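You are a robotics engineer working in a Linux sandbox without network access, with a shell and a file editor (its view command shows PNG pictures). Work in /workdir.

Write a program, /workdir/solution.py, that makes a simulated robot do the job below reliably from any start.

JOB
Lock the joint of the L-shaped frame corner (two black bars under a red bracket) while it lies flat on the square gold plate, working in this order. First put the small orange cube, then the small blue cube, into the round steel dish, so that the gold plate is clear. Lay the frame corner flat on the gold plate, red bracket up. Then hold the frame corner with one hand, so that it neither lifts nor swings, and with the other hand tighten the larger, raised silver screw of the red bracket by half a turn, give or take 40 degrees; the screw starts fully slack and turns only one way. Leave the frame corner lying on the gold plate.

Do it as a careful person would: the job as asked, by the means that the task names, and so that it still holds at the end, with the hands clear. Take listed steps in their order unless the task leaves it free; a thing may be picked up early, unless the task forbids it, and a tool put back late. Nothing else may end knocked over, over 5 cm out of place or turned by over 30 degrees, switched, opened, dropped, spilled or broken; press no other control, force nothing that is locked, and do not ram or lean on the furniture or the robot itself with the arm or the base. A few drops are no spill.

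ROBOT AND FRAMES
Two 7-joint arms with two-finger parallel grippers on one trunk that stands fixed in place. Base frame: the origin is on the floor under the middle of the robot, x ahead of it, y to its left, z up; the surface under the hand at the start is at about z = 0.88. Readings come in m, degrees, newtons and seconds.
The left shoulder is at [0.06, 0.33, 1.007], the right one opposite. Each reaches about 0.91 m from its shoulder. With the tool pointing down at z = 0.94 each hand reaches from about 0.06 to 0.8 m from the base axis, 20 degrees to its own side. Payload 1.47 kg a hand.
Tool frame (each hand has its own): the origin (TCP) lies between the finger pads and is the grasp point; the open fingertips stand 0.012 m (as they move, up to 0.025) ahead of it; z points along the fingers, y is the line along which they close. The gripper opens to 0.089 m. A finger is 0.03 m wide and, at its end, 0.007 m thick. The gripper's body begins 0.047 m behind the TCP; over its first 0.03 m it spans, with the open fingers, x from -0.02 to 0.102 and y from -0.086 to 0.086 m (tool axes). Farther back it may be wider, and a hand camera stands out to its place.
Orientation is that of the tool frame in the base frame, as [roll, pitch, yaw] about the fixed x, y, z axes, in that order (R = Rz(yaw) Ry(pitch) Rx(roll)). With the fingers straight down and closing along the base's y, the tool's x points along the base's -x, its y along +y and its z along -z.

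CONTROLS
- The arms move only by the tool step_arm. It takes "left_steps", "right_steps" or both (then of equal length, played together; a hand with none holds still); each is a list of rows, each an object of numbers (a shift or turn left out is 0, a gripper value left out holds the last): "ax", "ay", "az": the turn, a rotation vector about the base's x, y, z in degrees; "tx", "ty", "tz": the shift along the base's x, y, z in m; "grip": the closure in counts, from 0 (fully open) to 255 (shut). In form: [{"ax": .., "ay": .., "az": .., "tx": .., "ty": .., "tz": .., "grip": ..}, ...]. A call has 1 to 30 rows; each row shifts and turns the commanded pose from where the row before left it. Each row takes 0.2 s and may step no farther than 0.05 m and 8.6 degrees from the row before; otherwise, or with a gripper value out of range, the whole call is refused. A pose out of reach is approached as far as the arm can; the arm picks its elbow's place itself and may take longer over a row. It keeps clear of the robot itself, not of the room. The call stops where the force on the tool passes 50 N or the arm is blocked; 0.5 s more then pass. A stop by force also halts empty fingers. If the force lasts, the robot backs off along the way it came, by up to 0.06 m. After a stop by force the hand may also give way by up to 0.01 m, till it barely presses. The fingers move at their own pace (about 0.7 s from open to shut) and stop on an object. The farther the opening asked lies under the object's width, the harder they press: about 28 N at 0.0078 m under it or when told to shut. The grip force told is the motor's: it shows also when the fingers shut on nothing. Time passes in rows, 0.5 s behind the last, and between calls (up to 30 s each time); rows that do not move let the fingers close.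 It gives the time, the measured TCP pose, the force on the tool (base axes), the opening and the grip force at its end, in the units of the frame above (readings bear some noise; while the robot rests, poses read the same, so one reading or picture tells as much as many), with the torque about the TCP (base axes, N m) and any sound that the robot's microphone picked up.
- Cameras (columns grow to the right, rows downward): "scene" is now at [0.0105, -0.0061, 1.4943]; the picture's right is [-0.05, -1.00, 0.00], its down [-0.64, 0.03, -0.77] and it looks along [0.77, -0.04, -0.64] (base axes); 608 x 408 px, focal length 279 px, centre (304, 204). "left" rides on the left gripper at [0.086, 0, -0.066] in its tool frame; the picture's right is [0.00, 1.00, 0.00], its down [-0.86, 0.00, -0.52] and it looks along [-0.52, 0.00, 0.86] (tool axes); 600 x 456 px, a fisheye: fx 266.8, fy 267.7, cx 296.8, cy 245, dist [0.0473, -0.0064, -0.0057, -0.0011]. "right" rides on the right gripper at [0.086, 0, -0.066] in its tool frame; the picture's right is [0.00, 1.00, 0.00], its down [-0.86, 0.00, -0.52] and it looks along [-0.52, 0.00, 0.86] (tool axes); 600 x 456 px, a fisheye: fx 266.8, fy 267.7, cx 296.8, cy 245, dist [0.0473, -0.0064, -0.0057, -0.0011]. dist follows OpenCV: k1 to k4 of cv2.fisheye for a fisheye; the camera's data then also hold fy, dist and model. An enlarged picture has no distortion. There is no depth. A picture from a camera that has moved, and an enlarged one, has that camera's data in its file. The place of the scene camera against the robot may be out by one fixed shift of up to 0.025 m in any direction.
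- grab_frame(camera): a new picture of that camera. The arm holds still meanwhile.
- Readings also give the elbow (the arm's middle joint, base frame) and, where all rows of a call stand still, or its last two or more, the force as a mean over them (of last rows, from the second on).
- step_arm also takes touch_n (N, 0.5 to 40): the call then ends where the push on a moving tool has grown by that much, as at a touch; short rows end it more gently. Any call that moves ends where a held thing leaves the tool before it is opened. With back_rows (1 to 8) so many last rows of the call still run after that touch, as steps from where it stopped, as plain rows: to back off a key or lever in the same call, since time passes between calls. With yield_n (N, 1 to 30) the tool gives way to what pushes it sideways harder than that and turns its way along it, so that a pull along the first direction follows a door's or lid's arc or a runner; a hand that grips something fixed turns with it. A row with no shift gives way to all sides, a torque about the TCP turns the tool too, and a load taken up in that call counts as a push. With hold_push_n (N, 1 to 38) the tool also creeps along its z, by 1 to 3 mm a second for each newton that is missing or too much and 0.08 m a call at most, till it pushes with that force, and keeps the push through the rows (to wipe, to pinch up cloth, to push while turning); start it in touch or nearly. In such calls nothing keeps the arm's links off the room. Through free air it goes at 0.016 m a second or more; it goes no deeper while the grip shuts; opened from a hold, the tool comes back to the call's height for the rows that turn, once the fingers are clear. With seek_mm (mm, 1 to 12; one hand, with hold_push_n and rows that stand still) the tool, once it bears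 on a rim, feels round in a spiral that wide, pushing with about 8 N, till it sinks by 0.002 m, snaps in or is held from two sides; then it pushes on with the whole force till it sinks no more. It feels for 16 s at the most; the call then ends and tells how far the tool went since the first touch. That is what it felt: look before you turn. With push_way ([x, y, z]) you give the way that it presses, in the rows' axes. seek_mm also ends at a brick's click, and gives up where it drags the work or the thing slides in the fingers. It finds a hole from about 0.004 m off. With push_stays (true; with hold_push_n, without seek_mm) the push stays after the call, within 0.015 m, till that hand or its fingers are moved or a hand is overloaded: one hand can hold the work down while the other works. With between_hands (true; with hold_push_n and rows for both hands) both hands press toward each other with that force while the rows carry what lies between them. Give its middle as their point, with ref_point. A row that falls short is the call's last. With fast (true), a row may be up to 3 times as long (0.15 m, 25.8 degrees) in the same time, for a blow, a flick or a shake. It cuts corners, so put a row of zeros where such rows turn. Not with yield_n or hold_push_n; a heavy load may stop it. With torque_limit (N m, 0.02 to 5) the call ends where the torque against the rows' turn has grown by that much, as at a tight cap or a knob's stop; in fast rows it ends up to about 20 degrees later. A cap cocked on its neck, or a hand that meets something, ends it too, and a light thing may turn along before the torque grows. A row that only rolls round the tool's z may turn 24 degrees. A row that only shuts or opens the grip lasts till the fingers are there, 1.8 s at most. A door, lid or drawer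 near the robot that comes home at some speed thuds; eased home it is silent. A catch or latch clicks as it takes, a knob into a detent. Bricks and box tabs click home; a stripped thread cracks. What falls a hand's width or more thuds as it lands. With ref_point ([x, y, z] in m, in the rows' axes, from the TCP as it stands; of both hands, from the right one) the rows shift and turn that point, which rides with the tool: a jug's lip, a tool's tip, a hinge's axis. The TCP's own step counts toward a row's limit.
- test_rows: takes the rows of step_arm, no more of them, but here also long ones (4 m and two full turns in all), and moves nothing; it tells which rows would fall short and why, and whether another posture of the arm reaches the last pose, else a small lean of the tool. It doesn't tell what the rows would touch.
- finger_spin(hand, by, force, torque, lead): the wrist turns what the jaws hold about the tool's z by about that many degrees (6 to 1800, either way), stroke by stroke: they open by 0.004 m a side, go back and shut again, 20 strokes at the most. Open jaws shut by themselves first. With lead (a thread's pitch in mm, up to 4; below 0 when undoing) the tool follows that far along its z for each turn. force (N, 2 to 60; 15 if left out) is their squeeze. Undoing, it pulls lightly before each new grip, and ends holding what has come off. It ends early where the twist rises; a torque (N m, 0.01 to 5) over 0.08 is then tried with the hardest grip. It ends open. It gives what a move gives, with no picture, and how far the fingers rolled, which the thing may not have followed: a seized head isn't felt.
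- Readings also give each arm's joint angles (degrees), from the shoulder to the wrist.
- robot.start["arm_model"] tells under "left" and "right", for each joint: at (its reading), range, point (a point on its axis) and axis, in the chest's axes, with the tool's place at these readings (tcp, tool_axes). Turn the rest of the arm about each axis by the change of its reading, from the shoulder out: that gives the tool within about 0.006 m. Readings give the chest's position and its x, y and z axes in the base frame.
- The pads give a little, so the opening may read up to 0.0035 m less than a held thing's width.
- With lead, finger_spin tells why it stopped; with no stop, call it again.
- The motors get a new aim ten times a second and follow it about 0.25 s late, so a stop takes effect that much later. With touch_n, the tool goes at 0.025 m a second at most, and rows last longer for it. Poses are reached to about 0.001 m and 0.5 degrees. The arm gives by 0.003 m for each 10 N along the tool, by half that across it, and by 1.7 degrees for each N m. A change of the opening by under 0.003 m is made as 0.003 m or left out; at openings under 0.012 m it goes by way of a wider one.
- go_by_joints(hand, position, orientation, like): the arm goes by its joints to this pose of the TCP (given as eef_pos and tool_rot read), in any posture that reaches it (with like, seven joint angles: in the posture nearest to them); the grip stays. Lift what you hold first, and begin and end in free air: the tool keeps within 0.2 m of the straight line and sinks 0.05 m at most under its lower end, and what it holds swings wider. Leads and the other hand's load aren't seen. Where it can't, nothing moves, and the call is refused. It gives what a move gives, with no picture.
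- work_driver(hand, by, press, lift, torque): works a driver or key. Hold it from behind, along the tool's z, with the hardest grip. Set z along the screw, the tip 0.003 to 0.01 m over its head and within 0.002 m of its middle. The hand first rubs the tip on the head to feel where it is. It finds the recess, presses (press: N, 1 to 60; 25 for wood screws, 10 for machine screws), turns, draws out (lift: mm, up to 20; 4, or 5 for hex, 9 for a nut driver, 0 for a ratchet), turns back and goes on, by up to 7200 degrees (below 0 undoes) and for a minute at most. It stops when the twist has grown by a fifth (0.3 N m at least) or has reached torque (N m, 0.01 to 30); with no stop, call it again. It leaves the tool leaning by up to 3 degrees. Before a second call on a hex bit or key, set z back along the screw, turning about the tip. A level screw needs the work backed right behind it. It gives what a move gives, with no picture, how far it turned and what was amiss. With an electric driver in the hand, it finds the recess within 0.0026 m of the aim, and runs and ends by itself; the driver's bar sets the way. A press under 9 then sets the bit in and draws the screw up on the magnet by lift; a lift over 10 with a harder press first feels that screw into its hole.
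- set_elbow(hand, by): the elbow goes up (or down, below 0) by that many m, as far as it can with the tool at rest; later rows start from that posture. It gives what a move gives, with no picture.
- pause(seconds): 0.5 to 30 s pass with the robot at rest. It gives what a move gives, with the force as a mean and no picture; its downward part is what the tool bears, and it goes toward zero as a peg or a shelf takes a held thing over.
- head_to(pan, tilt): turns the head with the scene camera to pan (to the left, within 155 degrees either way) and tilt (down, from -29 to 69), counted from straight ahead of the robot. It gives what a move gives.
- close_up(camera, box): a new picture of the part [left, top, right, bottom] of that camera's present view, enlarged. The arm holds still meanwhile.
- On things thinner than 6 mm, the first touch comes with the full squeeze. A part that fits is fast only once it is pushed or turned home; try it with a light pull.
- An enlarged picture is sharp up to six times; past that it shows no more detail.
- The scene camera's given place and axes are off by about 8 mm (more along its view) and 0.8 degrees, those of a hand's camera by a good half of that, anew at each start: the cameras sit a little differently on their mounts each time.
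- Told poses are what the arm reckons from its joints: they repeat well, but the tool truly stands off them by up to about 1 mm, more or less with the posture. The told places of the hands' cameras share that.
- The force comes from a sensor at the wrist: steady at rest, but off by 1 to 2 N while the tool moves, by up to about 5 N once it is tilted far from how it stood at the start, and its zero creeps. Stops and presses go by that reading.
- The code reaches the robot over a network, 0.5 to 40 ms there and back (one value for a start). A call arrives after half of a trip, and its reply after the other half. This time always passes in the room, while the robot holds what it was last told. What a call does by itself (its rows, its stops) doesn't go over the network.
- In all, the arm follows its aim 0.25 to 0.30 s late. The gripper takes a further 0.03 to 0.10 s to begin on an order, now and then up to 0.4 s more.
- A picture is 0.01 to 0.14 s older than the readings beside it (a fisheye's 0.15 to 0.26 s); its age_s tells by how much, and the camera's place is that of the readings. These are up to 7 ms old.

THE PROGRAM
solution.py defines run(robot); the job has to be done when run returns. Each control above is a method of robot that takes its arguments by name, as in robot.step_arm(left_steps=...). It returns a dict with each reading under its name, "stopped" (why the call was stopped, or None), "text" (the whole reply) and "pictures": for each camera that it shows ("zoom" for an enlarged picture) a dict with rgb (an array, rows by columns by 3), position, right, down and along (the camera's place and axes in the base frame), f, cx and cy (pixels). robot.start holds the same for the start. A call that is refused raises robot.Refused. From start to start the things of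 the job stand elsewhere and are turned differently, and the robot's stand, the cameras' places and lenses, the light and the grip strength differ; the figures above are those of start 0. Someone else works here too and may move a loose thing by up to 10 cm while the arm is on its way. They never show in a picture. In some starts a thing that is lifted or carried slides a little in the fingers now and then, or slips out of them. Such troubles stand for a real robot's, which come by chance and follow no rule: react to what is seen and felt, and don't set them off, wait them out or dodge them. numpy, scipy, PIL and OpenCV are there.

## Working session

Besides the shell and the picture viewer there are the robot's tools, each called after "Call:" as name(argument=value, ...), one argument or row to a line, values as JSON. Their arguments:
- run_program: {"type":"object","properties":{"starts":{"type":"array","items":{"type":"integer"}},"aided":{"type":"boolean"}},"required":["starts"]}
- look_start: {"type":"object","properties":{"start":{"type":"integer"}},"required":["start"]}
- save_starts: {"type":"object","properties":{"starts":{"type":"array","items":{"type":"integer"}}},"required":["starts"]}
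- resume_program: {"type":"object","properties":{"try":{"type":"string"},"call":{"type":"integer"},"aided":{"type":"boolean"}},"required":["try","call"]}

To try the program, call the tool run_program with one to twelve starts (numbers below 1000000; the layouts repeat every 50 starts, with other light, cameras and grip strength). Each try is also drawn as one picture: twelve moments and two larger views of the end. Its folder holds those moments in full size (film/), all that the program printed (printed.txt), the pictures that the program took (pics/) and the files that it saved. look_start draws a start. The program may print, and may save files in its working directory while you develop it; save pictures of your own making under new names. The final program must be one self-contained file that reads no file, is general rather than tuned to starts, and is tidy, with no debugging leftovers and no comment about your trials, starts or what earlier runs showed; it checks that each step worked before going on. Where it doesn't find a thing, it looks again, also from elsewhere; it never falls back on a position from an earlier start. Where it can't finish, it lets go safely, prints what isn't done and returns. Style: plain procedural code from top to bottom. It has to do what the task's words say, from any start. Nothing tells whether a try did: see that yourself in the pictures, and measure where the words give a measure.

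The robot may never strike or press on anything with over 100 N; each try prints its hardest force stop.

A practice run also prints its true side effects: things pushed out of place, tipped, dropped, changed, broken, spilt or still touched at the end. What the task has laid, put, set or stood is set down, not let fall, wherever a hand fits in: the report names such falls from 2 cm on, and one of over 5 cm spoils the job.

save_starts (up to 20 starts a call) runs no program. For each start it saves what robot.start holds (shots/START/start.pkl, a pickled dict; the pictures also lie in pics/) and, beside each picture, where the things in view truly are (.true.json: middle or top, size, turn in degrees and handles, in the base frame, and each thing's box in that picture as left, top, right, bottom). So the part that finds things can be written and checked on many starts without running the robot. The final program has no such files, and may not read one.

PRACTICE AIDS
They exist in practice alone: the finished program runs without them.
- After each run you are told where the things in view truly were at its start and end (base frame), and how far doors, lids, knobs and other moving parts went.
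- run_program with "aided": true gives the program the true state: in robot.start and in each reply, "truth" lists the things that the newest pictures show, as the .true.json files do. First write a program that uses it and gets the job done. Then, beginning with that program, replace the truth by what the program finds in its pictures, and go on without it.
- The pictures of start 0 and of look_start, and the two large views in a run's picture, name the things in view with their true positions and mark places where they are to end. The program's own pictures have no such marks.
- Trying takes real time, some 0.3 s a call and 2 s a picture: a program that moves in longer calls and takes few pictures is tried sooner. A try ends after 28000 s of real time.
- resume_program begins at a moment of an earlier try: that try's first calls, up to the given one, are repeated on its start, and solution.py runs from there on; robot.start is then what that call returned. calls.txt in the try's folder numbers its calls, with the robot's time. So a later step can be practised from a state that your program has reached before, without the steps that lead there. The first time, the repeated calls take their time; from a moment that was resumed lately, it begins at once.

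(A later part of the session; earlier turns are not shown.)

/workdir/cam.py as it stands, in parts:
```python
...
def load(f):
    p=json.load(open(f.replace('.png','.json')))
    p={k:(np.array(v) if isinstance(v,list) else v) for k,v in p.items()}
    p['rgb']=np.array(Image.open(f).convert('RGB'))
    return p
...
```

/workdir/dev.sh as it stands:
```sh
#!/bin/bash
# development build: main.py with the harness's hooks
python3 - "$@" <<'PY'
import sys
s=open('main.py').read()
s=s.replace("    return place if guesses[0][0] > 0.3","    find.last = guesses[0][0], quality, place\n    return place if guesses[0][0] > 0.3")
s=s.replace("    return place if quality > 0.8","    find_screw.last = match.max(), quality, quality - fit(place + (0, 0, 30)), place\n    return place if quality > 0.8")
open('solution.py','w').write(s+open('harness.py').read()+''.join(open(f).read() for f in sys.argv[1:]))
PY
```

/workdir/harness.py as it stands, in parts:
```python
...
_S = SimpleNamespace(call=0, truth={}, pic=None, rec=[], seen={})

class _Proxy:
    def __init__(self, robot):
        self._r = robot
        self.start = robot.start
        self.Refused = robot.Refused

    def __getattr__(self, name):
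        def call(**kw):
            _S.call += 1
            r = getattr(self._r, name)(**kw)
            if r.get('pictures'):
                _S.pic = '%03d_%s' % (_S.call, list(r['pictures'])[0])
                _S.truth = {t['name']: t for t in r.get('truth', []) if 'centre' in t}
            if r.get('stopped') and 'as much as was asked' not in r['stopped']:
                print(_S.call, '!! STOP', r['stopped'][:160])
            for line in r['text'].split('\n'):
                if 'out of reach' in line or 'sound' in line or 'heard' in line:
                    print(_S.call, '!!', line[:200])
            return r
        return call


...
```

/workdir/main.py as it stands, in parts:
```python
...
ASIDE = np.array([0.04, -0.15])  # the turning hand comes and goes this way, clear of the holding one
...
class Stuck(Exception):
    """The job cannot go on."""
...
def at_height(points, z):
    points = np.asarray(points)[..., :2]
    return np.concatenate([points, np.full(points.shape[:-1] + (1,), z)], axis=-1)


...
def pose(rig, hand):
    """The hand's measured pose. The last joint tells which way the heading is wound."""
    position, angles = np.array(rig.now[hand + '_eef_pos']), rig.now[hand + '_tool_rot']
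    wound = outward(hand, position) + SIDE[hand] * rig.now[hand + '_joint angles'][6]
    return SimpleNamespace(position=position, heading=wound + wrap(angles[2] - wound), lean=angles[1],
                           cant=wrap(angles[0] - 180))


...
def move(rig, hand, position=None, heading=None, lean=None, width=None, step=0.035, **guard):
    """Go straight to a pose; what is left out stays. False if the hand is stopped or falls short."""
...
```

View /workdir/vmiss.png

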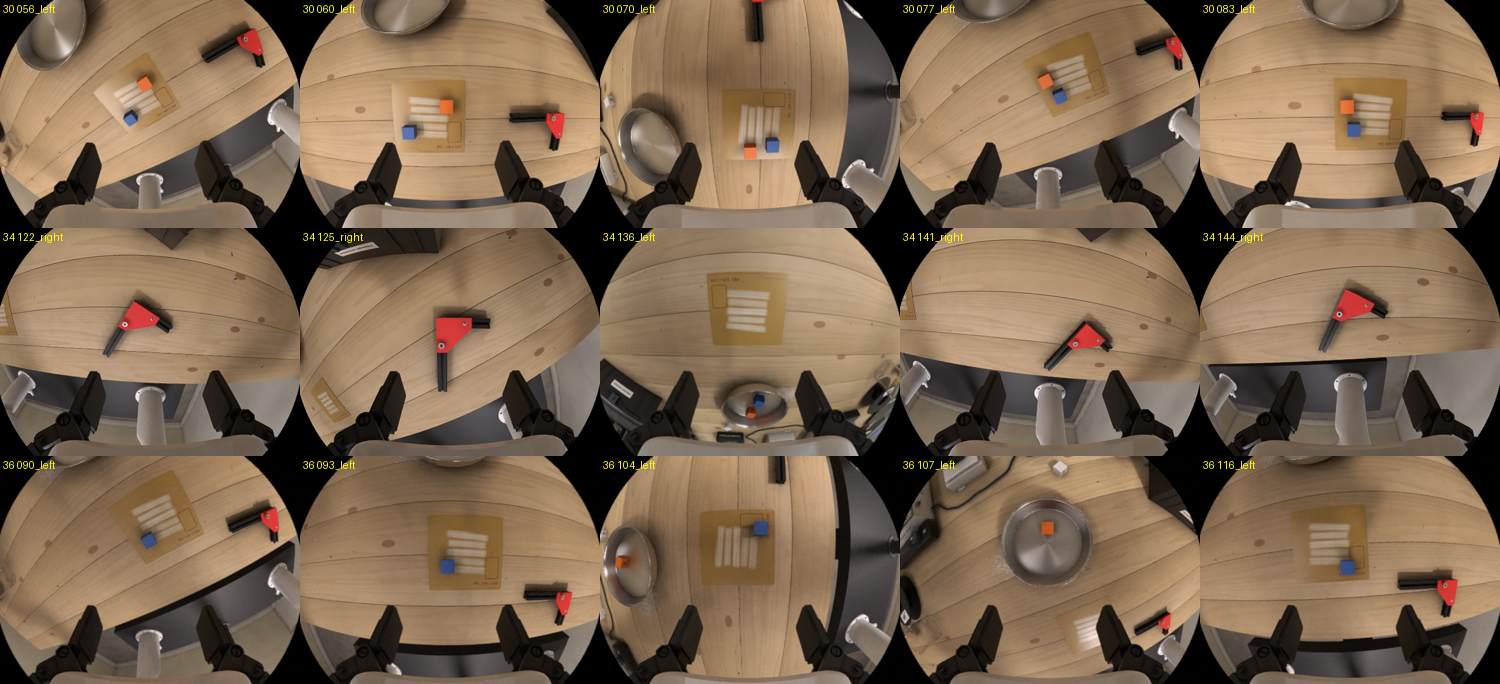

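Call:
run_program(
  starts=[40,41,42,43,44,45,46,47,48,49],
)

```text
start 40: the program ran to its end; ended at 318 s after 210 calls; force stops 0; side effects: none; picture: runs/066_start40/film.png
truly, at the start (base frame, m): orange test cube middle [0.47, -0.03, 0.891], turned -90.0 degrees; steel parts dish middle [0.634, -0.043, 0.901], turned -49.0 degrees; blue test cube middle [0.43, 0.03, 0.891], turned -90.0 degrees; frame corner middle [0.377, -0.216, 0.889], turned -150.0 degrees; gold build plate top [0.45, 0.0, 0.881], turned -90.0 degrees; frame corner screw middle [0.38, -0.178, 0.902], turned to -0.0 degrees (shut 0.0, open 1440.0); gold build plate middle [0.45, 0.0, 0.881], turned -90.0 degrees; spares case latch middle [0.606, -0.33, 0.965], slid to 0.0 (shut 0.0, open 0.026); spares case lid middle [0.666, -0.373, 0.977], turned to -0.0 degrees (shut 0.0, open 96.0)
truly, at the end (base frame, m): orange test cube middle [0.658, -0.031, 0.904], turned -64.0 degrees; steel parts dish middle [0.634, -0.043, 0.901], turned -49.0 degrees; blue test cube middle [0.613, -0.053, 0.904], turned -63.0 degrees; frame corner middle [0.451, 0.0, 0.891], turned -180.0 degrees; gold build plate top [0.451, 0.0, 0.881], turned -90.0 degrees; frame corner screw middle [0.473, 0.032, 0.903], turned to 193.0 degrees (shut 0.0, open 1440.0); spares case latch middle [0.606, -0.33, 0.965], slid to 0.0 (shut 0.0, open 0.026); glass wash jar middle [0.59, 0.42, 0.925], turned -90.0 degrees; spares case lid middle [0.666, -0.373, 0.977], turned to -0.0 degrees (shut 0.0, open 96.0); wire brush middle [0.59, 0.64, 0.9], turned -87.0 degrees
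truly, parts that move: frame corner screw turns from 0 (shut) to 1440 (open) degrees: -0 at the start, -0 to 193 on the way, 193 at the end; spares case latch slides from 0 (shut) to 26 (open) mm: 0 at the start, 0 to 0 on the way, 0 at the end; spares case lid turns from 0 (shut) to 96 (open) degrees: -0 at the start, -0 to -0 on the way, -0 at the end; filament dryer dial turns from 0 (shut) to 180 (open) degrees: 0 at the start, 0 to 0 on the way, 0 at the end
Done: the screw is tightened by 194 degrees.

start 41: the program ran to its end; ended at 630 s after 342 calls; force stops 0; side effects: none; picture: runs/066_start41/film.png
truly, at the start (base frame, m): orange test cube middle [0.47, 0.07, 0.891], turned -90.0 degrees; steel parts dish middle [0.615, 0.015, 0.901], turned 96.0 degrees; blue test cube middle [0.43, 0.13, 0.891], turned -90.0 degrees; frame corner middle [0.326, -0.079, 0.889], turned -54.0 degrees; gold build plate top [0.45, 0.1, 0.881], turned -90.0 degrees; frame corner screw middle [0.288, -0.079, 0.902], turned to 0.0 degrees (shut 0.0, open 1440.0); spares case latch middle [0.606, -0.23, 0.965], slid to 0.0 (shut 0.0, open 0.026); gold build plate middle [0.45, 0.1, 0.881], turned -90.0 degrees; spares case lid middle [0.666, -0.273, 0.977], turned to -0.0 degrees (shut 0.0, open 96.0); spares case middle [0.664, -0.271, 0.924], turned -125.0 degrees
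truly, at the end (base frame, m): orange test cube middle [0.637, 0.002, 0.904], turned -120.0 degrees; steel parts dish middle [0.615, 0.015, 0.901], turned 96.0 degrees; blue test cube middle [0.594, 0.026, 0.904], turned -120.0 degrees; frame corner middle [0.45, 0.102, 0.891], turned 178.0 degrees; gold build plate top [0.451, 0.098, 0.881], turned -89.0 degrees; frame corner screw middle [0.473, 0.132, 0.903], turned to 0.0 degrees (shut 0.0, open 1440.0); glass wash jar middle [0.59, 0.52, 0.925], turned -90.0 degrees; spares case latch middle [0.606, -0.23, 0.965], slid to 0.0 (shut 0.0, open 0.026); gold build plate middle [0.451, 0.098, 0.881], turned -89.0 degrees; spares case lid middle [0.666, -0.273, 0.977], turned to -0.0 degrees (shut 0.0, open 96.0)
truly, parts that move: frame corner screw turns from 0 (shut) to 1440 (open) degrees: 0 at the start, 0 to 0 on the way, 0 at the end; spares case latch slides from 0 (shut) to 26 (open) mm: 0 at the start, 0 to 0 on the way, 0 at the end; spares case lid turns from 0 (shut) to 96 (open) degrees: -0 at the start, -0 to -0 on the way, -0 at the end; filament dryer dial turns from 0 (shut) to 180 (open) degrees: 0 at the start, 0 to 0 on the way, 0 at the end
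The fingers did not get hold of the orange cube.
Stopped: the screw has turned by 0 degrees only. Not done: half a turn of the screw; last check

start 42: the program ran to its end; ended at 358 s after 227 calls; force stops 0; side effects: none; picture: runs/066_start42/film.png
truly, at the start (base frame, m): orange test cube middle [0.47, 0.07, 0.891], turned -90.0 degrees; steel parts dish middle [0.618, 0.156, 0.901], turned 163.0 degrees; blue test cube middle [0.43, 0.13, 0.891], turned -90.0 degrees; frame corner middle [0.492, -0.027, 0.889], turned 18.0 degrees; gold build plate top [0.45, 0.1, 0.881], turned -90.0 degrees; gold build plate middle [0.45, 0.1, 0.881], turned -90.0 degrees; spares case latch middle [0.606, -0.23, 0.965], slid to 0.0 (shut 0.0, open 0.026); spares case lid middle [0.666, -0.273, 0.977], turned to -0.0 degrees (shut 0.0, open 96.0)
truly, at the end (base frame, m): orange test cube middle [0.643, 0.147, 0.904], turned -107.0 degrees; steel parts dish middle [0.618, 0.156, 0.901], turned 163.0 degrees; blue test cube middle [0.595, 0.161, 0.904], turned -108.0 degrees; frame corner middle [0.45, 0.097, 0.891], turned -180.0 degrees; gold build plate top [0.451, 0.1, 0.881], turned -90.0 degrees; frame corner screw middle [0.472, 0.128, 0.903], turned to 185.4 degrees (shut 0.0, open 1440.0); glass wash jar middle [0.59, 0.52, 0.925], turned -90.0 degrees; spares case latch middle [0.606, -0.23, 0.965], slid to 0.0 (shut 0.0, open 0.026); gold build plate middle [0.451, 0.1, 0.881], turned -90.0 degrees; spares case lid middle [0.666, -0.273, 0.977], turned to -0.0 degrees (shut 0.0, open 96.0)
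truly, parts that move: spares case latch slides from 0 (shut) to 26 (open) mm: 0 at the start, 0 to 0 on the way, 0 at the end; spares case lid turns from 0 (shut) to 96 (open) degrees: -0 at the start, -0 to -0 on the way, -0 at the end; frame corner screw turns from 0 (shut) to 1440 (open) degrees: -0 at the start, -0 to 185.4 on the way, 185.4 at the end; filament dryer dial turns from 0 (shut) to 180 (open) degrees: 0 at the start, 0 to 0 on the way, 0 at the end; filament dryer lid turns from 0 (shut) to 105 (open) degrees: -0 at the start, -0 to -0 on the way, -0 at the end; printer door turns from 0 (shut) to 100 (open) degrees: 57.1 at the start, 57.1 to 57.1 on the way, 57.1 at the end
The fingers did not get hold of the frame corner.
Done: the screw is tightened by 186 degrees.

start 43: the program ran to its end; ended at 308 s after 201 calls; force stops 0; side effects: none; picture: runs/066_start43/film.png
truly, at the start (base frame, m): orange test cube middle [0.42, 0.02, 0.891], turned -90.0 degrees; steel parts dish middle [0.594, 0.005, 0.901], turned -71.0 degrees; blue test cube middle [0.38, 0.08, 0.891], turned -90.0 degrees; frame corner middle [0.351, -0.224, 0.889], turned -106.0 degrees; gold build plate top [0.4, 0.05, 0.881], turned -90.0 degrees; frame corner screw middle [0.327, -0.195, 0.902], turned to 0.0 degrees (shut 0.0, open 1440.0); spares case latch middle [0.556, -0.28, 0.965], slid to 0.0 (shut 0.0, open 0.026); gold build plate middle [0.4, 0.05, 0.881], turned -90.0 degrees; spares case lid middle [0.616, -0.323, 0.977], turned to -0.0 degrees (shut 0.0, open 96.0); spares case middle [0.614, -0.321, 0.924], turned -125.0 degrees
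truly, at the end (base frame, m): orange test cube middle [0.615, -0.009, 0.904], turned -121.0 degrees; steel parts dish middle [0.594, 0.005, 0.901], turned -71.0 degrees; blue test cube middle [0.574, 0.017, 0.904], turned -121.0 degrees; frame corner middle [0.401, 0.049, 0.891], turned -180.0 degrees; gold build plate top [0.401, 0.05, 0.881], turned -90.0 degrees; frame corner screw middle [0.423, 0.08, 0.903], turned to 187.2 degrees (shut 0.0, open 1440.0); spares case latch middle [0.556, -0.28, 0.965], slid to 0.0 (shut 0.0, open 0.026); glass wash jar middle [0.54, 0.47, 0.925], turned -90.0 degrees; spares case lid middle [0.616, -0.323, 0.977], turned to -0.0 degrees (shut 0.0, open 96.0); spares case middle [0.614, -0.321, 0.924], turned -125.0 degrees; wire brush middle [0.54, 0.69, 0.9], turned -87.0 degrees
truly, parts that move: frame corner screw turns from 0 (shut) to 1440 (open) degrees: 0 at the start, 0 to 187.2 on the way, 187.2 at the end; spares case latch slides from 0 (shut) to 26 (open) mm: 0 at the start, 0 to 0 on the way, 0 at the end; spares case lid turns from 0 (shut) to 96 (open) degrees: -0 at the start, -0 to -0 on the way, -0 at the end; filament dryer dial turns from 0 (shut) to 180 (open) degrees: 0 at the start, 0 to 0 on the way, 0 at the end
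Done: the screw is tightened by 186 degrees.

start 44: the program ran to its end; ended at 307 s after 201 calls; force stops 0; side effects: none; picture: runs/066_start44/film.png
truly, at the start (base frame, m): orange test cube middle [0.47, 0.02, 0.891], turned -90.0 degrees; steel parts dish middle [0.644, -0.012, 0.901], turned -80.0 degrees; blue test cube middle [0.43, 0.08, 0.891], turned -90.0 degrees; frame corner middle [0.342, -0.19, 0.889], turned -84.0 degrees; gold build plate top [0.45, 0.05, 0.881], turned -90.0 degrees; frame corner screw middle [0.309, -0.171, 0.902], turned to 0.0 degrees (shut 0.0, open 1440.0); gold build plate middle [0.45, 0.05, 0.881], turned -90.0 degrees; spares case latch middle [0.606, -0.28, 0.965], slid to 0.0 (shut 0.0, open 0.026); spares case lid middle [0.666, -0.323, 0.977], turned to -0.0 degrees (shut 0.0, open 96.0)
truly, at the end (base frame, m): orange test cube middle [0.667, -0.026, 0.904], turned -120.0 degrees; steel parts dish middle [0.644, -0.012, 0.901], turned -80.0 degrees; blue test cube middle [0.624, -0.001, 0.904], turned -121.0 degrees; frame corner middle [0.454, 0.047, 0.891], turned 180.0 degrees; gold build plate top [0.45, 0.05, 0.881], turned -90.0 degrees; frame corner screw middle [0.477, 0.078, 0.903], turned to 181.5 degrees (shut 0.0, open 1440.0); spares case latch middle [0.606, -0.28, 0.965], slid to 0.0 (shut 0.0, open 0.026); glass wash jar middle [0.59, 0.47, 0.925], turned -90.0 degrees; spares case lid middle [0.666, -0.323, 0.977], turned to -0.0 degrees (shut 0.0, open 96.0)
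truly, parts that move: frame corner screw turns from 0 (shut) to 1440 (open) degrees: 0 at the start, 0 to 181.5 on the way, 181.5 at the end; spares case latch slides from 0 (shut) to 26 (open) mm: 0 at the start, 0 to 0 on the way, 0 at the end; spares case lid turns from 0 (shut) to 96 (open) degrees: -0 at the start, -0 to -0 on the way, -0 at the end; filament dryer dial turns from 0 (shut) to 180 (open) degrees: 0 at the start, 0 to 0 on the way, 0 at the end
Done: the screw is tightened by 183 degrees.

start 45: the program ran to its end; ended at 639 s after 344 calls; force stops 0; side effects: none; picture: runs/066_start45/film.png
truly, at the start (base frame, m): orange test cube middle [0.52, 0.02, 0.891], turned -90.0 degrees; steel parts dish middle [0.703, 0.038, 0.901], turned -176.0 degrees; blue test cube middle [0.48, 0.08, 0.891], turned -90.0 degrees; frame corner middle [0.431, -0.217, 0.889], turned -121.0 degrees; gold build plate top [0.5, 0.05, 0.881], turned -90.0 degrees; frame corner screw middle [0.415, -0.182, 0.902], turned to 0.0 degrees (shut 0.0, open 1440.0); gold build plate middle [0.5, 0.05, 0.881], turned -90.0 degrees; spares case latch middle [0.656, -0.28, 0.965], slid to 0.0 (shut 0.0, open 0.026)
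truly, at the end (base frame, m): orange test cube middle [0.727, 0.025, 0.904], turned -114.0 degrees; steel parts dish middle [0.703, 0.038, 0.901], turned -176.0 degrees; blue test cube middle [0.681, 0.045, 0.904], turned -114.0 degrees; frame corner middle [0.503, 0.043, 0.891], turned -178.0 degrees; gold build plate top [0.501, 0.046, 0.881], turned -88.0 degrees; frame corner screw middle [0.523, 0.075, 0.903], turned to 0.0 degrees (shut 0.0, open 1440.0); glass wash jar middle [0.64, 0.47, 0.925], turned -90.0 degrees; spares case latch middle [0.656, -0.28, 0.965], slid to 0.0 (shut 0.0, open 0.026)
truly, parts that move: frame corner screw turns from 0 (shut) to 1440 (open) degrees: 0 at the start, 0 to 0 on the way, 0 at the end; spares case latch slides from 0 (shut) to 26 (open) mm: 0 at the start, 0 to 0 on the way, 0 at the end; spares case lid turns from 0 (shut) to 96 (open) degrees: -0 at the start, -0 to -0 on the way, -0 at the end; filament dryer dial turns from 0 (shut) to 180 (open) degrees: 0 at the start, 0 to 0 on the way, 0 at the end
Stopped: the screw has turned by 0 degrees only. Not done: half a turn of the screw; last check

start 46: the program ran to its end; ended at 301 s after 201 calls; force stops 0; side effects: none; picture: runs/066_start46/film.png
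truly, at the start (base frame, m): orange test cube middle [0.47, 0.02, 0.891], turned -90.0 degrees; steel parts dish middle [0.655, 0.084, 0.901], turned 118.0 degrees; blue test cube middle [0.43, 0.08, 0.891], turned -90.0 degrees; frame corner middle [0.335, -0.226, 0.889], turned -108.0 degrees; gold build plate top [0.45, 0.05, 0.881], turned -90.0 degrees; frame corner screw middle [0.312, -0.196, 0.902], turned to -0.0 degrees (shut 0.0, open 1440.0); spares case latch middle [0.606, -0.28, 0.965], slid to 0.0 (shut 0.0, open 0.026); gold build plate middle [0.45, 0.05, 0.881], turned -90.0 degrees; spares case lid middle [0.666, -0.323, 0.977], turned to -0.0 degrees (shut 0.0, open 96.0); spares case middle [0.664, -0.321, 0.924], turned -125.0 degrees
truly, at the end (base frame, m): orange test cube middle [0.677, 0.075, 0.904], turned -22.0 degrees; steel parts dish middle [0.655, 0.084, 0.901], turned 118.0 degrees; blue test cube middle [0.631, 0.093, 0.904], turned -113.0 degrees; frame corner middle [0.45, 0.049, 0.891], turned 180.0 degrees; gold build plate top [0.45, 0.049, 0.881], turned -90.0 degrees; frame corner screw middle [0.473, 0.08, 0.903], turned to 172.4 degrees (shut 0.0, open 1440.0); glass wash jar middle [0.59, 0.47, 0.925], turned -90.0 degrees; spares case latch middle [0.606, -0.28, 0.965], slid to 0.0 (shut 0.0, open 0.026); spares case lid middle [0.666, -0.323, 0.977], turned to -0.0 degrees (shut 0.0, open 96.0)
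truly, parts that move: frame corner screw turns from 0 (shut) to 1440 (open) degrees: -0 at the start, -0 to 172.4 on the way, 172.4 at the end; spares case latch slides from 0 (shut) to 26 (open) mm: 0 at the start, 0 to 0 on the way, 0 at the end; spares case lid turns from 0 (shut) to 96 (open) degrees: -0 at the start, -0 to -0 on the way, -0 at the end; filament dryer dial turns from 0 (shut) to 180 (open) degrees: 0 at the start, 0 to 0 on the way, 0 at the end; filament dryer lid turns from 0 (shut) to 105 (open) degrees: -0 at the start, -0 to -0 on the way, -0 at the end
Done: the screw is tightened by 173 degrees.

start 47: the program ran to its end; ended at 350 s after 235 calls; force stops 0; side effects: none; picture: runs/066_start47/film.png
truly, at the start (base frame, m): orange test cube middle [0.42, -0.03, 0.891], turned -90.0 degrees; steel parts dish middle [0.592, -0.035, 0.901], turned -139.0 degrees; blue test cube middle [0.38, 0.03, 0.891], turned -90.0 degrees; frame corner middle [0.288, -0.275, 0.889], turned 91.0 degrees; gold build plate top [0.4, 0.0, 0.881], turned -90.0 degrees; frame corner screw middle [0.319, -0.296, 0.902], turned to 0.0 degrees (shut 0.0, open 1440.0); spares case latch middle [0.556, -0.33, 0.965], slid to 0.0 (shut 0.0, open 0.026); gold build plate middle [0.4, 0.0, 0.881], turned -90.0 degrees; spares case lid middle [0.616, -0.373, 0.977], turned to -0.0 degrees (shut 0.0, open 96.0); spares case middle [0.614, -0.371, 0.924], turned -125.0 degrees
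truly, at the end (base frame, m): orange test cube middle [0.614, -0.023, 0.904], turned -61.0 degrees; steel parts dish middle [0.592, -0.035, 0.901], turned -139.0 degrees; blue test cube middle [0.57, -0.046, 0.904], turned 59.0 degrees; frame corner middle [0.402, 0.004, 0.891], turned 180.0 degrees; gold build plate top [0.401, 0.0, 0.881], turned -90.0 degrees; frame corner screw middle [0.424, 0.035, 0.903], turned to 187.4 degrees (shut 0.0, open 1440.0); spares case latch middle [0.556, -0.33, 0.965], slid to 0.0 (shut 0.0, open 0.026); glass wash jar middle [0.54, 0.42, 0.925], turned -90.0 degrees; spares case lid middle [0.616, -0.373, 0.977], turned to -0.0 degrees (shut 0.0, open 96.0); spares case middle [0.614, -0.371, 0.924], turned -125.0 degrees; wire brush middle [0.54, 0.64, 0.9], turned -87.0 degrees
truly, parts that move: frame corner screw turns from 0 (shut) to 1440 (open) degrees: 0 at the start, 0 to 187.4 on the way, 187.4 at the end; spares case latch slides from 0 (shut) to 26 (open) mm: 0 at the start, 0 to 0 on the way, 0 at the end; spares case lid turns from 0 (shut) to 96 (open) degrees: -0 at the start, -0 to -0 on the way, -0 at the end; filament dryer dial turns from 0 (shut) to 180 (open) degrees: 0 at the start, 0 to 0 on the way, 0 at the end
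The blue cube has slipped.
Done: the screw is tightened by 187 degrees.

start 48: the program ran to its end; ended at 356 s after 240 calls; force stops 0; side effects: none; picture: runs/066_start48/film.png
truly, at the start (base frame, m): orange test cube middle [0.42, -0.03, 0.891], turned -90.0 degrees; steel parts dish middle [0.648, 0.095, 0.901], turned 158.0 degrees; blue test cube middle [0.38, 0.03, 0.891], turned -90.0 degrees; frame corner middle [0.388, -0.32, 0.889], turned -14.0 degrees; gold build plate top [0.4, 0.0, 0.881], turned -90.0 degrees; frame corner screw middle [0.36, -0.345, 0.902], turned to -0.0 degrees (shut 0.0, open 1440.0); gold build plate middle [0.4, 0.0, 0.881], turned -90.0 degrees; spares case latch middle [0.556, -0.33, 0.965], slid to 0.0 (shut 0.0, open 0.026); white test cube middle [0.738, -0.06, 0.89], turned -65.0 degrees; spares case lid middle [0.616, -0.373, 0.977], turned to -0.0 degrees (shut 0.0, open 96.0); filament dryer cord middle [0.809, 0.091, 0.891]; filament dryer dial middle [0.754, 0.28, 0.923], turned to 0.0 degrees (shut 0.0, open 180.0); glass wash jar middle [0.54, 0.42, 0.925], turned -90.0 degrees
truly, at the end (base frame, m): orange test cube middle [0.672, 0.085, 0.904], turned -22.0 degrees; steel parts dish middle [0.648, 0.095, 0.901], turned 158.0 degrees; blue test cube middle [0.626, 0.103, 0.904], turned -22.0 degrees; frame corner middle [0.403, 0.003, 0.891], turned -180.0 degrees; gold build plate top [0.4, 0.0, 0.881], turned -90.0 degrees; frame corner screw middle [0.424, 0.034, 0.903], turned to 184.7 degrees (shut 0.0, open 1440.0); spares case latch middle [0.556, -0.33, 0.965], slid to 0.0 (shut 0.0, open 0.026); glass wash jar middle [0.54, 0.42, 0.925], turned -90.0 degrees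; spares case lid middle [0.616, -0.373, 0.977], turned to -0.0 degrees (shut 0.0, open 96.0); spares case middle [0.614, -0.371, 0.924], turned -125.0 degrees; wire brush middle [0.54, 0.64, 0.9], turned -87.0 degrees
truly, parts that move: frame corner screw turns from 0 (shut) to 1440 (open) degrees: -0 at the start, -0 to 184.7 on the way, 184.7 at the end; spares case latch slides from 0 (shut) to 26 (open) mm: 0 at the start, 0 to 0 on the way, 0 at the end; spares case lid turns from 0 (shut) to 96 (open) degrees: -0 at the start, -0 to -0 on the way, -0 at the end; filament dryer dial turns from 0 (shut) to 180 (open) degrees: 0 at the start, 0 to 0 on the way, 0 at the end; filament dryer lid turns from 0 (shut) to 105 (open) degrees: -0 at the start, -0 to -0 on the way, -0 at the end; printer door turns from 0 (shut) to 100 (open) degrees: 57.1 at the start, 57.1 to 57.1 on the way, 57.1 at the end
The fingers did not get hold of the blue cube.
Done: the screw is tightened by 185 degrees.

start 49: the program ran to its end; ended at 314 s after 202 calls; force stops 0; side effects: none; picture: runs/066_start49/film.png
truly, at the start (base frame, m): orange test cube middle [0.52, -0.03, 0.891], turned -90.0 degrees; steel parts dish middle [0.727, -0.063, 0.901], turned 100.0 degrees; blue test cube middle [0.48, 0.03, 0.891], turned -90.0 degrees; frame corner middle [0.549, -0.148, 0.889], turned 2.0 degrees; gold build plate top [0.5, 0.0, 0.881], turned -90.0 degrees; gold build plate middle [0.5, 0.0, 0.881], turned -90.0 degrees; spares case latch middle [0.656, -0.33, 0.965], slid to 0.0 (shut 0.0, open 0.026)
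truly, at the end (base frame, m): orange test cube middle [0.75, -0.053, 0.904], turned -68.0 degrees; steel parts dish middle [0.727, -0.063, 0.901], turned 100.0 degrees; blue test cube middle [0.705, -0.071, 0.904], turned -68.0 degrees; frame corner middle [0.5, -0.001, 0.891], turned 179.0 degrees; gold build plate top [0.5, 0.0, 0.881], turned -90.0 degrees; frame corner screw middle [0.522, 0.03, 0.903], turned to 171.0 degrees (shut 0.0, open 1440.0); spares case latch middle [0.656, -0.33, 0.965], slid to 0.0 (shut 0.0, open 0.026); glass wash jar middle [0.64, 0.42, 0.925], turned -90.0 degrees
truly, parts that move: spares case latch slides from 0 (shut) to 26 (open) mm: 0 at the start, 0 to 0 on the way, 0 at the end; spares case lid turns from 0 (shut) to 96 (open) degrees: -0 at the start, -0 to -0 on the way, -0 at the end; frame corner screw turns from 0 (shut) to 1440 (open) degrees: -0 at the start, -0 to 171 on the way, 171 at the end; printer door turns from 0 (shut) to 100 (open) degrees: 57.1 at the start, 57.1 to 57.1 on the way, 57.1 at the end; filament dryer dial turns from 0 (shut) to 180 (open) degrees: 0 at the start, 0 to 0 on the way, 0 at the end
Done: the screw is tightened by 171 degrees.
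```

```bash
cd /workdir && for s in 41 45; do echo $s $(ls runs/066_start$s/pics/*.png | xargs -n1 basename | sed 's/.png//;s/_left/L/;s/_right/R/;s/_zoom/Z/;s/_scene/S/' | tail -n +24 | tr '\n' ' '); done; sed -n 128,175p runs/066_start45/calls.txt | tr '\n' ';'
```

```text
41 091L 100L 103L 107L 110L 112L 116L 124L 132L 135L 139L 144R 147R 166L 169L 173L 188L 192L 195L 211L 214L 217L 233L 236L 240L 255L 258L 261L 277L 280L 283L 298L 302L 305L 320L 323L 326L 341L 344L 348L 362L 366L 369L 384L 387L
45 090L 093L 102L 110L 113L 117L 122R 125R 144L 148L 151L 167L 170L 174L 189L 193L 196L 212L 215L 219L 234L 237L 241L 256L 259L 263L 278L 281L 284L 299L 303L 306L 321L 324L 327L 343L 346L 350L 364L 368L 371L 386L 389L
128 214.7 s step_arm;129 215.4 s step_arm;130 218.7 s step_arm;131 220.3 s step_arm;132 221.2 s step_arm;133 222.7 s step_arm;134 226.1 s step_arm;135 227.2 s step_arm;136 228.7 s step_arm;137 230.4 s step_arm;138 231.4 s pause;139 231.4 s grab_frame;140 236.5 s step_arm;141 237.5 s pause;142 237.5 s grab_frame;143 242.7 s step_arm;144 243.7 s pause;145 243.7 s grab_frame;146 245.8 s step_arm;147 252.1 s step_arm;148 253.2 s step_arm;149 254.0 s step_arm;150 257.3 s step_arm;151 259.0 s step_arm;152 259.9 s step_arm;153 261.6 s step_arm;154 265.0 s step_arm;155 265.9 s step_arm;156 267.6 s step_arm;157 269.5 s step_arm;158 270.5 s pause;159 270.5 s grab_frame;160 275.5 s step_arm;161 276.5 s pause;162 276.5 s grab_frame;163 281.8 s step_arm;164 282.8 s pause;165 282.8 s grab_frame;166 285.0 s step_arm;167 291.5 s step_arm;168 292.6 s step_arm;169 293.4 s step_arm;170 297.4 s step_arm;171 299.0 s step_arm;172 300.7 s step_arm;173 302.2 s step_arm;174 306.3 s step_arm;175 307.2 s step_arm;
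```

View /workdir/runs/066_start45/film.png

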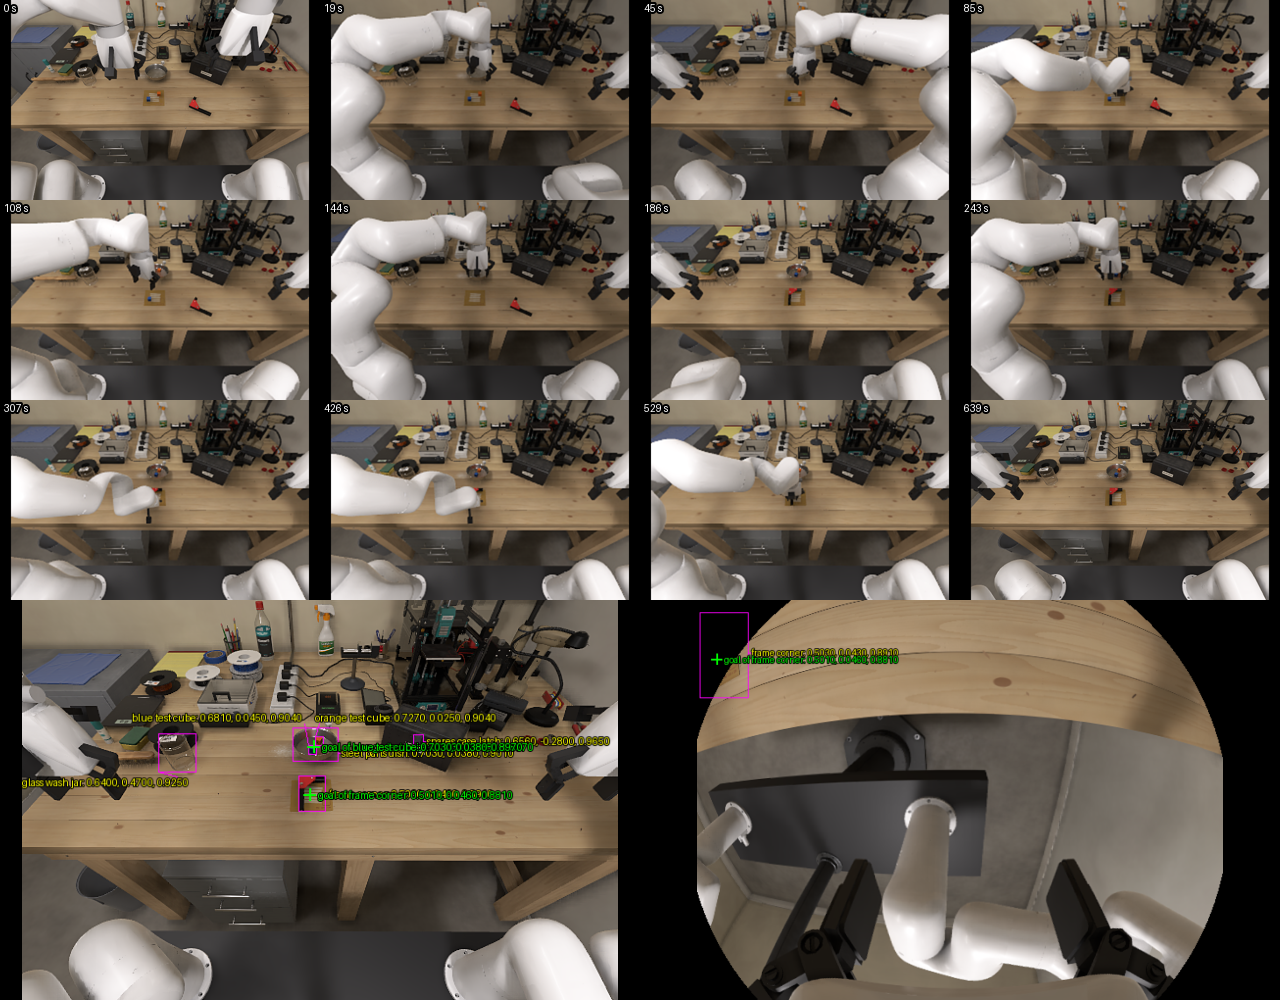

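```bash
cd /workdir && cp main.py main_v5.py && cat > exp12.py <<'EOF'

def run(robot):
    rig = SimpleNamespace(robot=robot, now=dict(robot.start), at={}, mount={}, turned=0)
    rig.now.update(robot.pause(seconds=0.5))
    print(rig.now['text'][:1100])
    p = pose(rig, 'right').position
    ok = move(rig, 'right', p - at_height(ASIDE, 0), width=0.03)
    print(ok, p - at_height(ASIDE, 0)); print(rig.now['text'][:1500])
EOF
cat main.py exp12.py > solution.py
```

```text
(no output)
```

Call:
resume_program(
  try="066_start45",
  call=150,
)

```text
start 45: the program ran to its end; ended at 260 s after 2 calls; force stops 0; side effects: frame corner is still touched; picture: runs/067_start45/film.png
truly, at the start (base frame, m): orange test cube middle [0.52, 0.02, 0.891], turned -90.0 degrees; steel parts dish middle [0.703, 0.038, 0.901], turned -176.0 degrees; blue test cube middle [0.48, 0.08, 0.891], turned -90.0 degrees; frame corner middle [0.431, -0.217, 0.889], turned -121.0 degrees; gold build plate top [0.5, 0.05, 0.881], turned -90.0 degrees; frame corner screw middle [0.415, -0.182, 0.902], turned to 0.0 degrees (shut 0.0, open 1440.0); gold build plate middle [0.5, 0.05, 0.881], turned -90.0 degrees; spares case latch middle [0.656, -0.28, 0.965], slid to 0.0 (shut 0.0, open 0.026)
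truly, at the end (base frame, m): orange test cube middle [0.727, 0.025, 0.904], turned -114.0 degrees; steel parts dish middle [0.703, 0.038, 0.901], turned -176.0 degrees; blue test cube middle [0.681, 0.045, 0.904], turned -114.0 degrees; frame corner middle [0.502, 0.046, 0.891], turned -179.0 degrees; gold build plate top [0.5, 0.05, 0.881], turned -90.0 degrees; frame corner screw middle [0.523, 0.078, 0.903], turned to 0.0 degrees (shut 0.0, open 1440.0); gold build plate middle [0.5, 0.05, 0.881], turned -90.0 degrees; white test cube middle [0.838, -0.01, 0.89], turned -65.0 degrees; spares case latch middle [0.656, -0.28, 0.965], slid to 0.0 (shut 0.0, open 0.026); filament dryer cord middle [0.909, 0.141, 0.891]; spares case lid middle [0.716, -0.323, 0.977], turned to -0.0 degrees (shut 0.0, open 96.0); spares case middle [0.714, -0.321, 0.924], turned -125.0 degrees; filament dryer dial middle [0.854, 0.33, 0.923], turned to 0.0 degrees (shut 0.0, open 180.0); glass wash jar middle [0.64, 0.47, 0.925], turned -90.0 degrees; power bank middle [0.882, -0.202, 0.904], turned -90.0 degrees
truly, parts that move: frame corner screw turns from 0 (shut) to 1440 (open) degrees: 0 at the start, 0 to 0 on the way, 0 at the end; spares case latch slides from 0 (shut) to 26 (open) mm: 0 at the start, 0 to 0 on the way, 0 at the end; spares case lid turns from 0 (shut) to 96 (open) degrees: -0 at the start, -0 to -0 on the way, -0 at the end; filament dryer dial turns from 0 (shut) to 180 (open) degrees: 0 at the start, 0 to 0 on the way, 0 at the end
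time_s: 258.3
left_eef_pos: [0.4414, 0.0767, 0.9127]
left_tool_rot: [179.7, 35.1, -179.8]
left_wrist_force: [-0.2, -0.5, 3.1]
left_mean force: [-0.17, -0.8, 3.08]
left_torque: [0.06, -0.01, 0.05]
left_gripper_width: 0.0151
left_grasp_force: 20.7
left_joint angles: [20.4, -10.4, 16.7, 146.5, -51.5, 23.0, -97.6]
left_elbow: [0.0512, 0.317, 1.3041]
right_eef_pos: [0.5627, -0.0716, 0.9997]
right_tool_rot: [179.8, 0.1, -0.1]
right_wrist_force: [0.0, -0.1, 0.2]
right_mean force: [0.03, 0.03, 0.29]
right_torque: [0.01, 0.0, 0.01]
right_gripper_width: 0.0889
right_grasp_force: 0.0
right_joint angles: [152.4, -53.3, -89.9, 85.0, -53.5, 93.3, 58.6]
right_elbow: [0.2919, -0.392, 1.1821]
chest position: [-0.0002, 0.0, 1.0069]
chest axes: [[1.0, 0.0, 0.0001], [0.0, 1.0, 0.0], [-0.0001, 0.0, 1.0]]
head pan, tilt: [0.0, 50.0]
False [0.5227 0.0784 0.9997]
time_s: 259.9
left_eef_pos: [0.4415, 0.0767, 0.9127]
left_tool_rot: [179.8, 35.1, -179.8]
left_wrist_force: [-0.2, -0.7, 3.1]
left_torque: [0.06, -0.02, 0.05]
left_gripper_width: 0.0151
left_grasp_force: 20.9
left_joint angles: [20.4, -10.4, 16.6, 146.5, -51.5, 23.0, -97.6]
left_elbow: [0.0512, 0.317, 1.3041]
right_eef_pos: [0.5294, 0.0571, 1.0004]
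right_tool_rot: [-179.7, 0.0, -0.5]
right_wrist_force: [-0.2, 0.0, 0.2]
right_torque: [0.0, -0.03, 0.01]
right_gripper_width: 0.0302
right_grasp_force: 0.0
right_joint angles: [175.2, -56.6, -94.3, 71.4, -56.9, 96.4, 67.8]
right_elbow: [0.31, -0.299, 1.165]
right hand out of reach, approached as far as the arm can: row 5 (row 5: joint 1 at its end (1 is at the shoulder); short by 0.023 m and 0.0 degrees)
right joints allow a turn about the tool's z of: [100.0, -240.0]
chest position: [-0.0002, 0.0, 1.0069]
chest axes: [[1.0, 0.0001, 0.0001], [-0.0001, 1.0, 0.0], [-0.0001, 0.0, 1.0]]
head pan, tilt: [0.0, 50.0]
```

```bash
cd /workdir && cp main.py solution.py; d=$(ls -d runs/0*_start45 | tail -1); echo $d; cat $d/printed.txt | cut -c1-400
```

```text
runs/067_start45
time_s: 258.3
left_eef_pos: [0.4414, 0.0767, 0.9127]
left_tool_rot: [179.7, 35.1, -179.8]
left_wrist_force: [-0.2, -0.5, 3.1]
left_mean force: [-0.17, -0.8, 3.08]
left_torque: [0.06, -0.01, 0.05]
left_gripper_width: 0.0151
left_grasp_force: 20.7
left_joint angles: [20.4, -10.4, 16.7, 146.5, -51.5, 23.0, -97.6]
left_elbow: [0.0512, 0.317, 1.3041]
right_eef_pos: [0.5627, -0.0716, 0.9997]
right_tool_rot: [179.8, 0.1, -0.1]
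right_wrist_force: [0.0, -0.1, 0.2]
right_mean force: [0.03, 0.03, 0.29]
right_torque: [0.01, 0.0, 0.01]
right_gripper_width: 0.0889
right_grasp_force: 0.0
right_joint angles: [152.4, -53.3, -89.9, 85.0, -53.5, 93.3, 58.6]
right_elbow: [0.2919, -0.392, 1.1821]
chest position: [-0.0002, 0.0, 1.0069]
chest axes: [[1.0, 0.0, 0.0001], [0.0, 1.0, 0.0], [-0.0001, 0.0, 1.0]]
head pan, tilt: [0.0, 50.0]
False [0.5227 0.0784 0.9997]
time_s: 259.9
left_eef_pos: [0.4415, 0.0767, 0.9127]
left_tool_rot: [179.8, 35.1, -179.8]
left_wrist_force: [-0.2, -0.7, 3.1]
left_torque: [0.06, -0.02, 0.05]
left_gripper_width: 0.0151
left_grasp_force: 20.9
left_joint angles: [20.4, -10.4, 16.6, 146.5, -51.5, 23.0, -97.6]
left_elbow: [0.0512, 0.317, 1.3041]
right_eef_pos: [0.5294, 0.0571, 1.0004]
right_tool_rot: [-179.7, 0.0, -0.5]
right_wrist_force: [-0.2, 0.0, 0.2]
right_torque: [0.0, -0.03, 0.01]
right_gripper_width: 0.0302
right_grasp_force: 0.0
right_joint angles: [175.2, -56.6, -94.3, 71.4, -56.9, 96.4, 67.8]
right_elbow: [0.31, -0.299, 1.165]
right hand out of reach, approached as far as the arm can: row 5 (row 5: joint 1 at its end (1 is at the shoulder); short by 0.023 m and 0.0 degrees)
right joints allow a turn about the tool's z of: [100.0, -240.0]
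chest position: [-0.0002, 0.0, 1.0069]
chest axes: [[1.0, 0.0001, 0.0001], [-0.0001, 1.0, 0.0], [-0.0001, 0.0, 1.0]]
head pan, tilt: [0.0, 50.0]
```

```bash
cd /workdir && python3 - <<'EOF'
import pickle, glob, numpy as np
s = pickle.load(open(sorted(glob.glob('shots/*/start.pkl'))[0], 'rb'))
for h in ('left', 'right'):
    m = s['arm_model'][h]
    print(h, {k: v for k, v in m.items() if k != 'joints'} if isinstance(m, dict) else '')
    for j in (m['joints'] if isinstance(m, dict) and 'joints' in m else m): print('  ', j)
for f in sorted(glob.glob('shots/*/start.pkl'), key=lambda f: int(f.split('/')[1])):
    s = pickle.load(open(f, 'rb'))
    print(f.split('/')[1], np.round(s['left_joint angles']).astype(int), np.round(s['right_joint angles']).astype(int))
EOF
```

```text
left {'at': [58.58, -17.56, -19.49, 96.15, -5.94, 100.33, -141.09], 'range': [[-175.0, 175.0], [-116.0, 118.0], [-175.0, 175.0], [-3.0, 181.0], [-175.0, 175.0], [-95.0, 178.0], [-175.0, 175.0]], 'point': [[0.06, 0.33, 0.0], [0.06, 0.33, 0.0], [0.0139, 0.4055, 0.2793], [0.0535, 0.3743, 0.2943], [0.3099, 0.1778, 0.432], [0.3099, 0.1778, 0.432], [0.3692, 0.1301, 0.3351]], 'axis': [[0.0, 0.0, -1.0], [0.8534, 0.5213, 0.0], [0.1573, -0.2575, -0.9534], [0.6387, 0.7628, -0.1007], [-0.7657, 0.6173, -0.1806], [0.6274, 0.7787, 0.001], [-0.0016, 0.0, 1.0]], 'slides': [False, False, False, False, False, False, False], 'tcp': [0.3694, 0.1301, 0.1853], 'tool_axes': [[-1.0, -0.0008, -0.0016], [-0.0008, 1.0, 0.0], [0.0016, 0.0, -1.0]]}
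   at
   range
   point
   axis
   slides
   tcp
   tool_axes
right {'at': [67.03, -38.44, -24.73, 109.39, -15.67, 105.85, -137.14], 'range': [[-175.0, 175.0], [-116.0, 118.0], [-175.0, 175.0], [-3.0, 181.0], [-175.0, 175.0], [-95.0, 178.0], [-175.0, 175.0]], 'point': [[0.06, -0.33, 0.0], [0.06, -0.33, 0.0], [-0.0111, -0.4977, 0.2295], [0.0237, -0.4719, 0.2591], [0.2648, -0.2771, 0.4243], [0.2648, -0.2771, 0.4243], [0.3204, -0.2255, 0.3272]], 'axis': [[0.0, 0.0, 1.0], [-0.9207, 0.3902, 0.0], [-0.2426, -0.5724, 0.7833], [-0.7084, 0.6562, 0.2601], [0.7058, 0.6539, 0.2726], [-0.6797, 0.7335, 0.0003], [-0.0007, -0.0002, -1.0]], 'slides': [False, False, False, False, False, False, False], 'tcp': [0.3203, -0.2255, 0.1774], 'tool_axes': [[-1.0, 0.0007, 0.0007], [0.0007, 1.0, -0.0002], [-0.0007, -0.0002, -1.0]]}
   at
   range
   point
   axis
   slides
   tcp
   tool_axes
0 [  59  -18  -20   96   -6  100 -141] [  67  -38  -25  109  -16  106 -137]
1 [  41   -8   -5   79   -1  109 -144] [  67  -43  -26  118  -17  101 -136]
2 [  48  -11  -11   86   -2  105 -143] [  70  -33  -26  104  -15  106 -137]
3 [  46  -11   -8   87   -2  103 -143] [  71  -25  -28   99  -12  103 -138]
4 [  39   -9   -1   94    0   96 -142] [  68  -37  -24  102  -16  112 -138]
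5 [  34   -7    2   82    0  106 -144] [  68  -38  -26  112  -16  102 -136]
6 [  65  -22  -25   94   -9  106 -140] [  34   -8    3   88    0  101 -143]
7 [  54  -18  -16  106   -5   92 -141] [  60  -21  -20  103   -7   97 -140]
8 [  37   -8    1   89    0   99 -142] [  70  -34  -26   98  -15  112 -138]
9 [  44  -13   -6  100   -1   93 -142] [  68  -39  -26  111  -16  105 -136]
10 [  37   -6    0   79    0  107 -143] [  68  -36  -25  100  -15  112 -138]
11 [  68  -31  -26  105  -14  103 -137] [  47  -12   -9   92   -2  100 -142]
12 [  75  -28  -30   98  -14  106 -136] [  69  -31  -28  113  -14   96 -136]
13 [  43  -12   -6   93   -1   99 -143] [  67  -29  -26  106  -12  101 -138]
14 [  68  -28  -26  102  -12  103 -138] [  64  -24  -24  110   -9   92 -138]
15 [  80  -36  -30   97  -19  114 -133] [  38   -9   -1   87    0  102 -143]
16 [  35   -8    4   92    1   96 -141] [  65  -36  -25  117  -14   96 -137]
17 [  55  -14  -18   85   -4  109 -143] [  52  -16  -14  100   -4   96 -142]
18 [  33   -9    4   91    1   98 -143] [  66  -30  -25  100  -13  108 -139]
19 [  52  -16  -15   90   -4  106 -144] [  68  -38  -27  116  -16   98 -136]
```

Call:
save_starts(
  starts=[40,41,42,43,44,45,46,47,48,49],
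)

```text
shots/40: start.pkl, pics/000_scene.true.json, pics/000_right.true.json, pics/000_left.true.json
shots/41: start.pkl, pics/000_scene.true.json, pics/000_right.true.json, pics/000_left.true.json
shots/42: start.pkl, pics/000_scene.true.json, pics/000_right.true.json, pics/000_left.true.json
shots/43: start.pkl, pics/000_scene.true.json, pics/000_right.true.json, pics/000_left.true.json
shots/44: start.pkl, pics/000_scene.true.json, pics/000_right.true.json, pics/000_left.true.json
shots/45: start.pkl, pics/000_scene.true.json, pics/000_right.true.json, pics/000_left.true.json
shots/46: start.pkl, pics/000_scene.true.json, pics/000_right.true.json, pics/000_left.true.json
shots/47: start.pkl, pics/000_scene.true.json, pics/000_right.true.json, pics/000_left.true.json
shots/48: start.pkl, pics/000_scene.true.json, pics/000_right.true.json, pics/000_left.true.json
shots/49: start.pkl, pics/000_scene.true.json, pics/000_right.true.json, pics/000_left.true.json
```

```bash
cd /workdir && python3 - <<'EOF'
s = open('harness.py').read()
if 'JOINTS' not in s:
    s = s.replace("            if r.get('pictures'):\n", """            if name in ('step_arm', 'go_by_joints', 'set_elbow'):
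                for h in ('left', 'right'):
                    if h + '_steps' in kw or kw.get('hand') == h:
                        _JOINTS.write('%d %s %s %s %s %s %s\\n' % (_S.call, name[:4], h, np.round(r[h + '_eef_pos'], 2), np.round(r[h + '_tool_rot'][1:]).astype(int), np.round(r[h + '_joint angles']).astype(int), np.round(r[h + '_elbow'], 2))); _JOINTS.flush()
            if r.get('pictures'):
""", 1)
    s = s.replace("class _Proxy:", "_JOINTS = open('joints.txt', 'w')\n\n\nclass _Proxy:", 1)
    open('harness.py', 'w').write(s)
EOF
cat > t_stop.py <<'EOF'

def turn_screw(rig, station): raise Stuck('reached')
_lay = lay_frame
def lay_frame(rig, **k):
    if getattr(rig, 'laid', 0): raise Stuck('not reached')
    rig.laid = 1
    _lay(rig, **k)
EOF
./dev.sh t_stop.py
```

```text
(no output)
```

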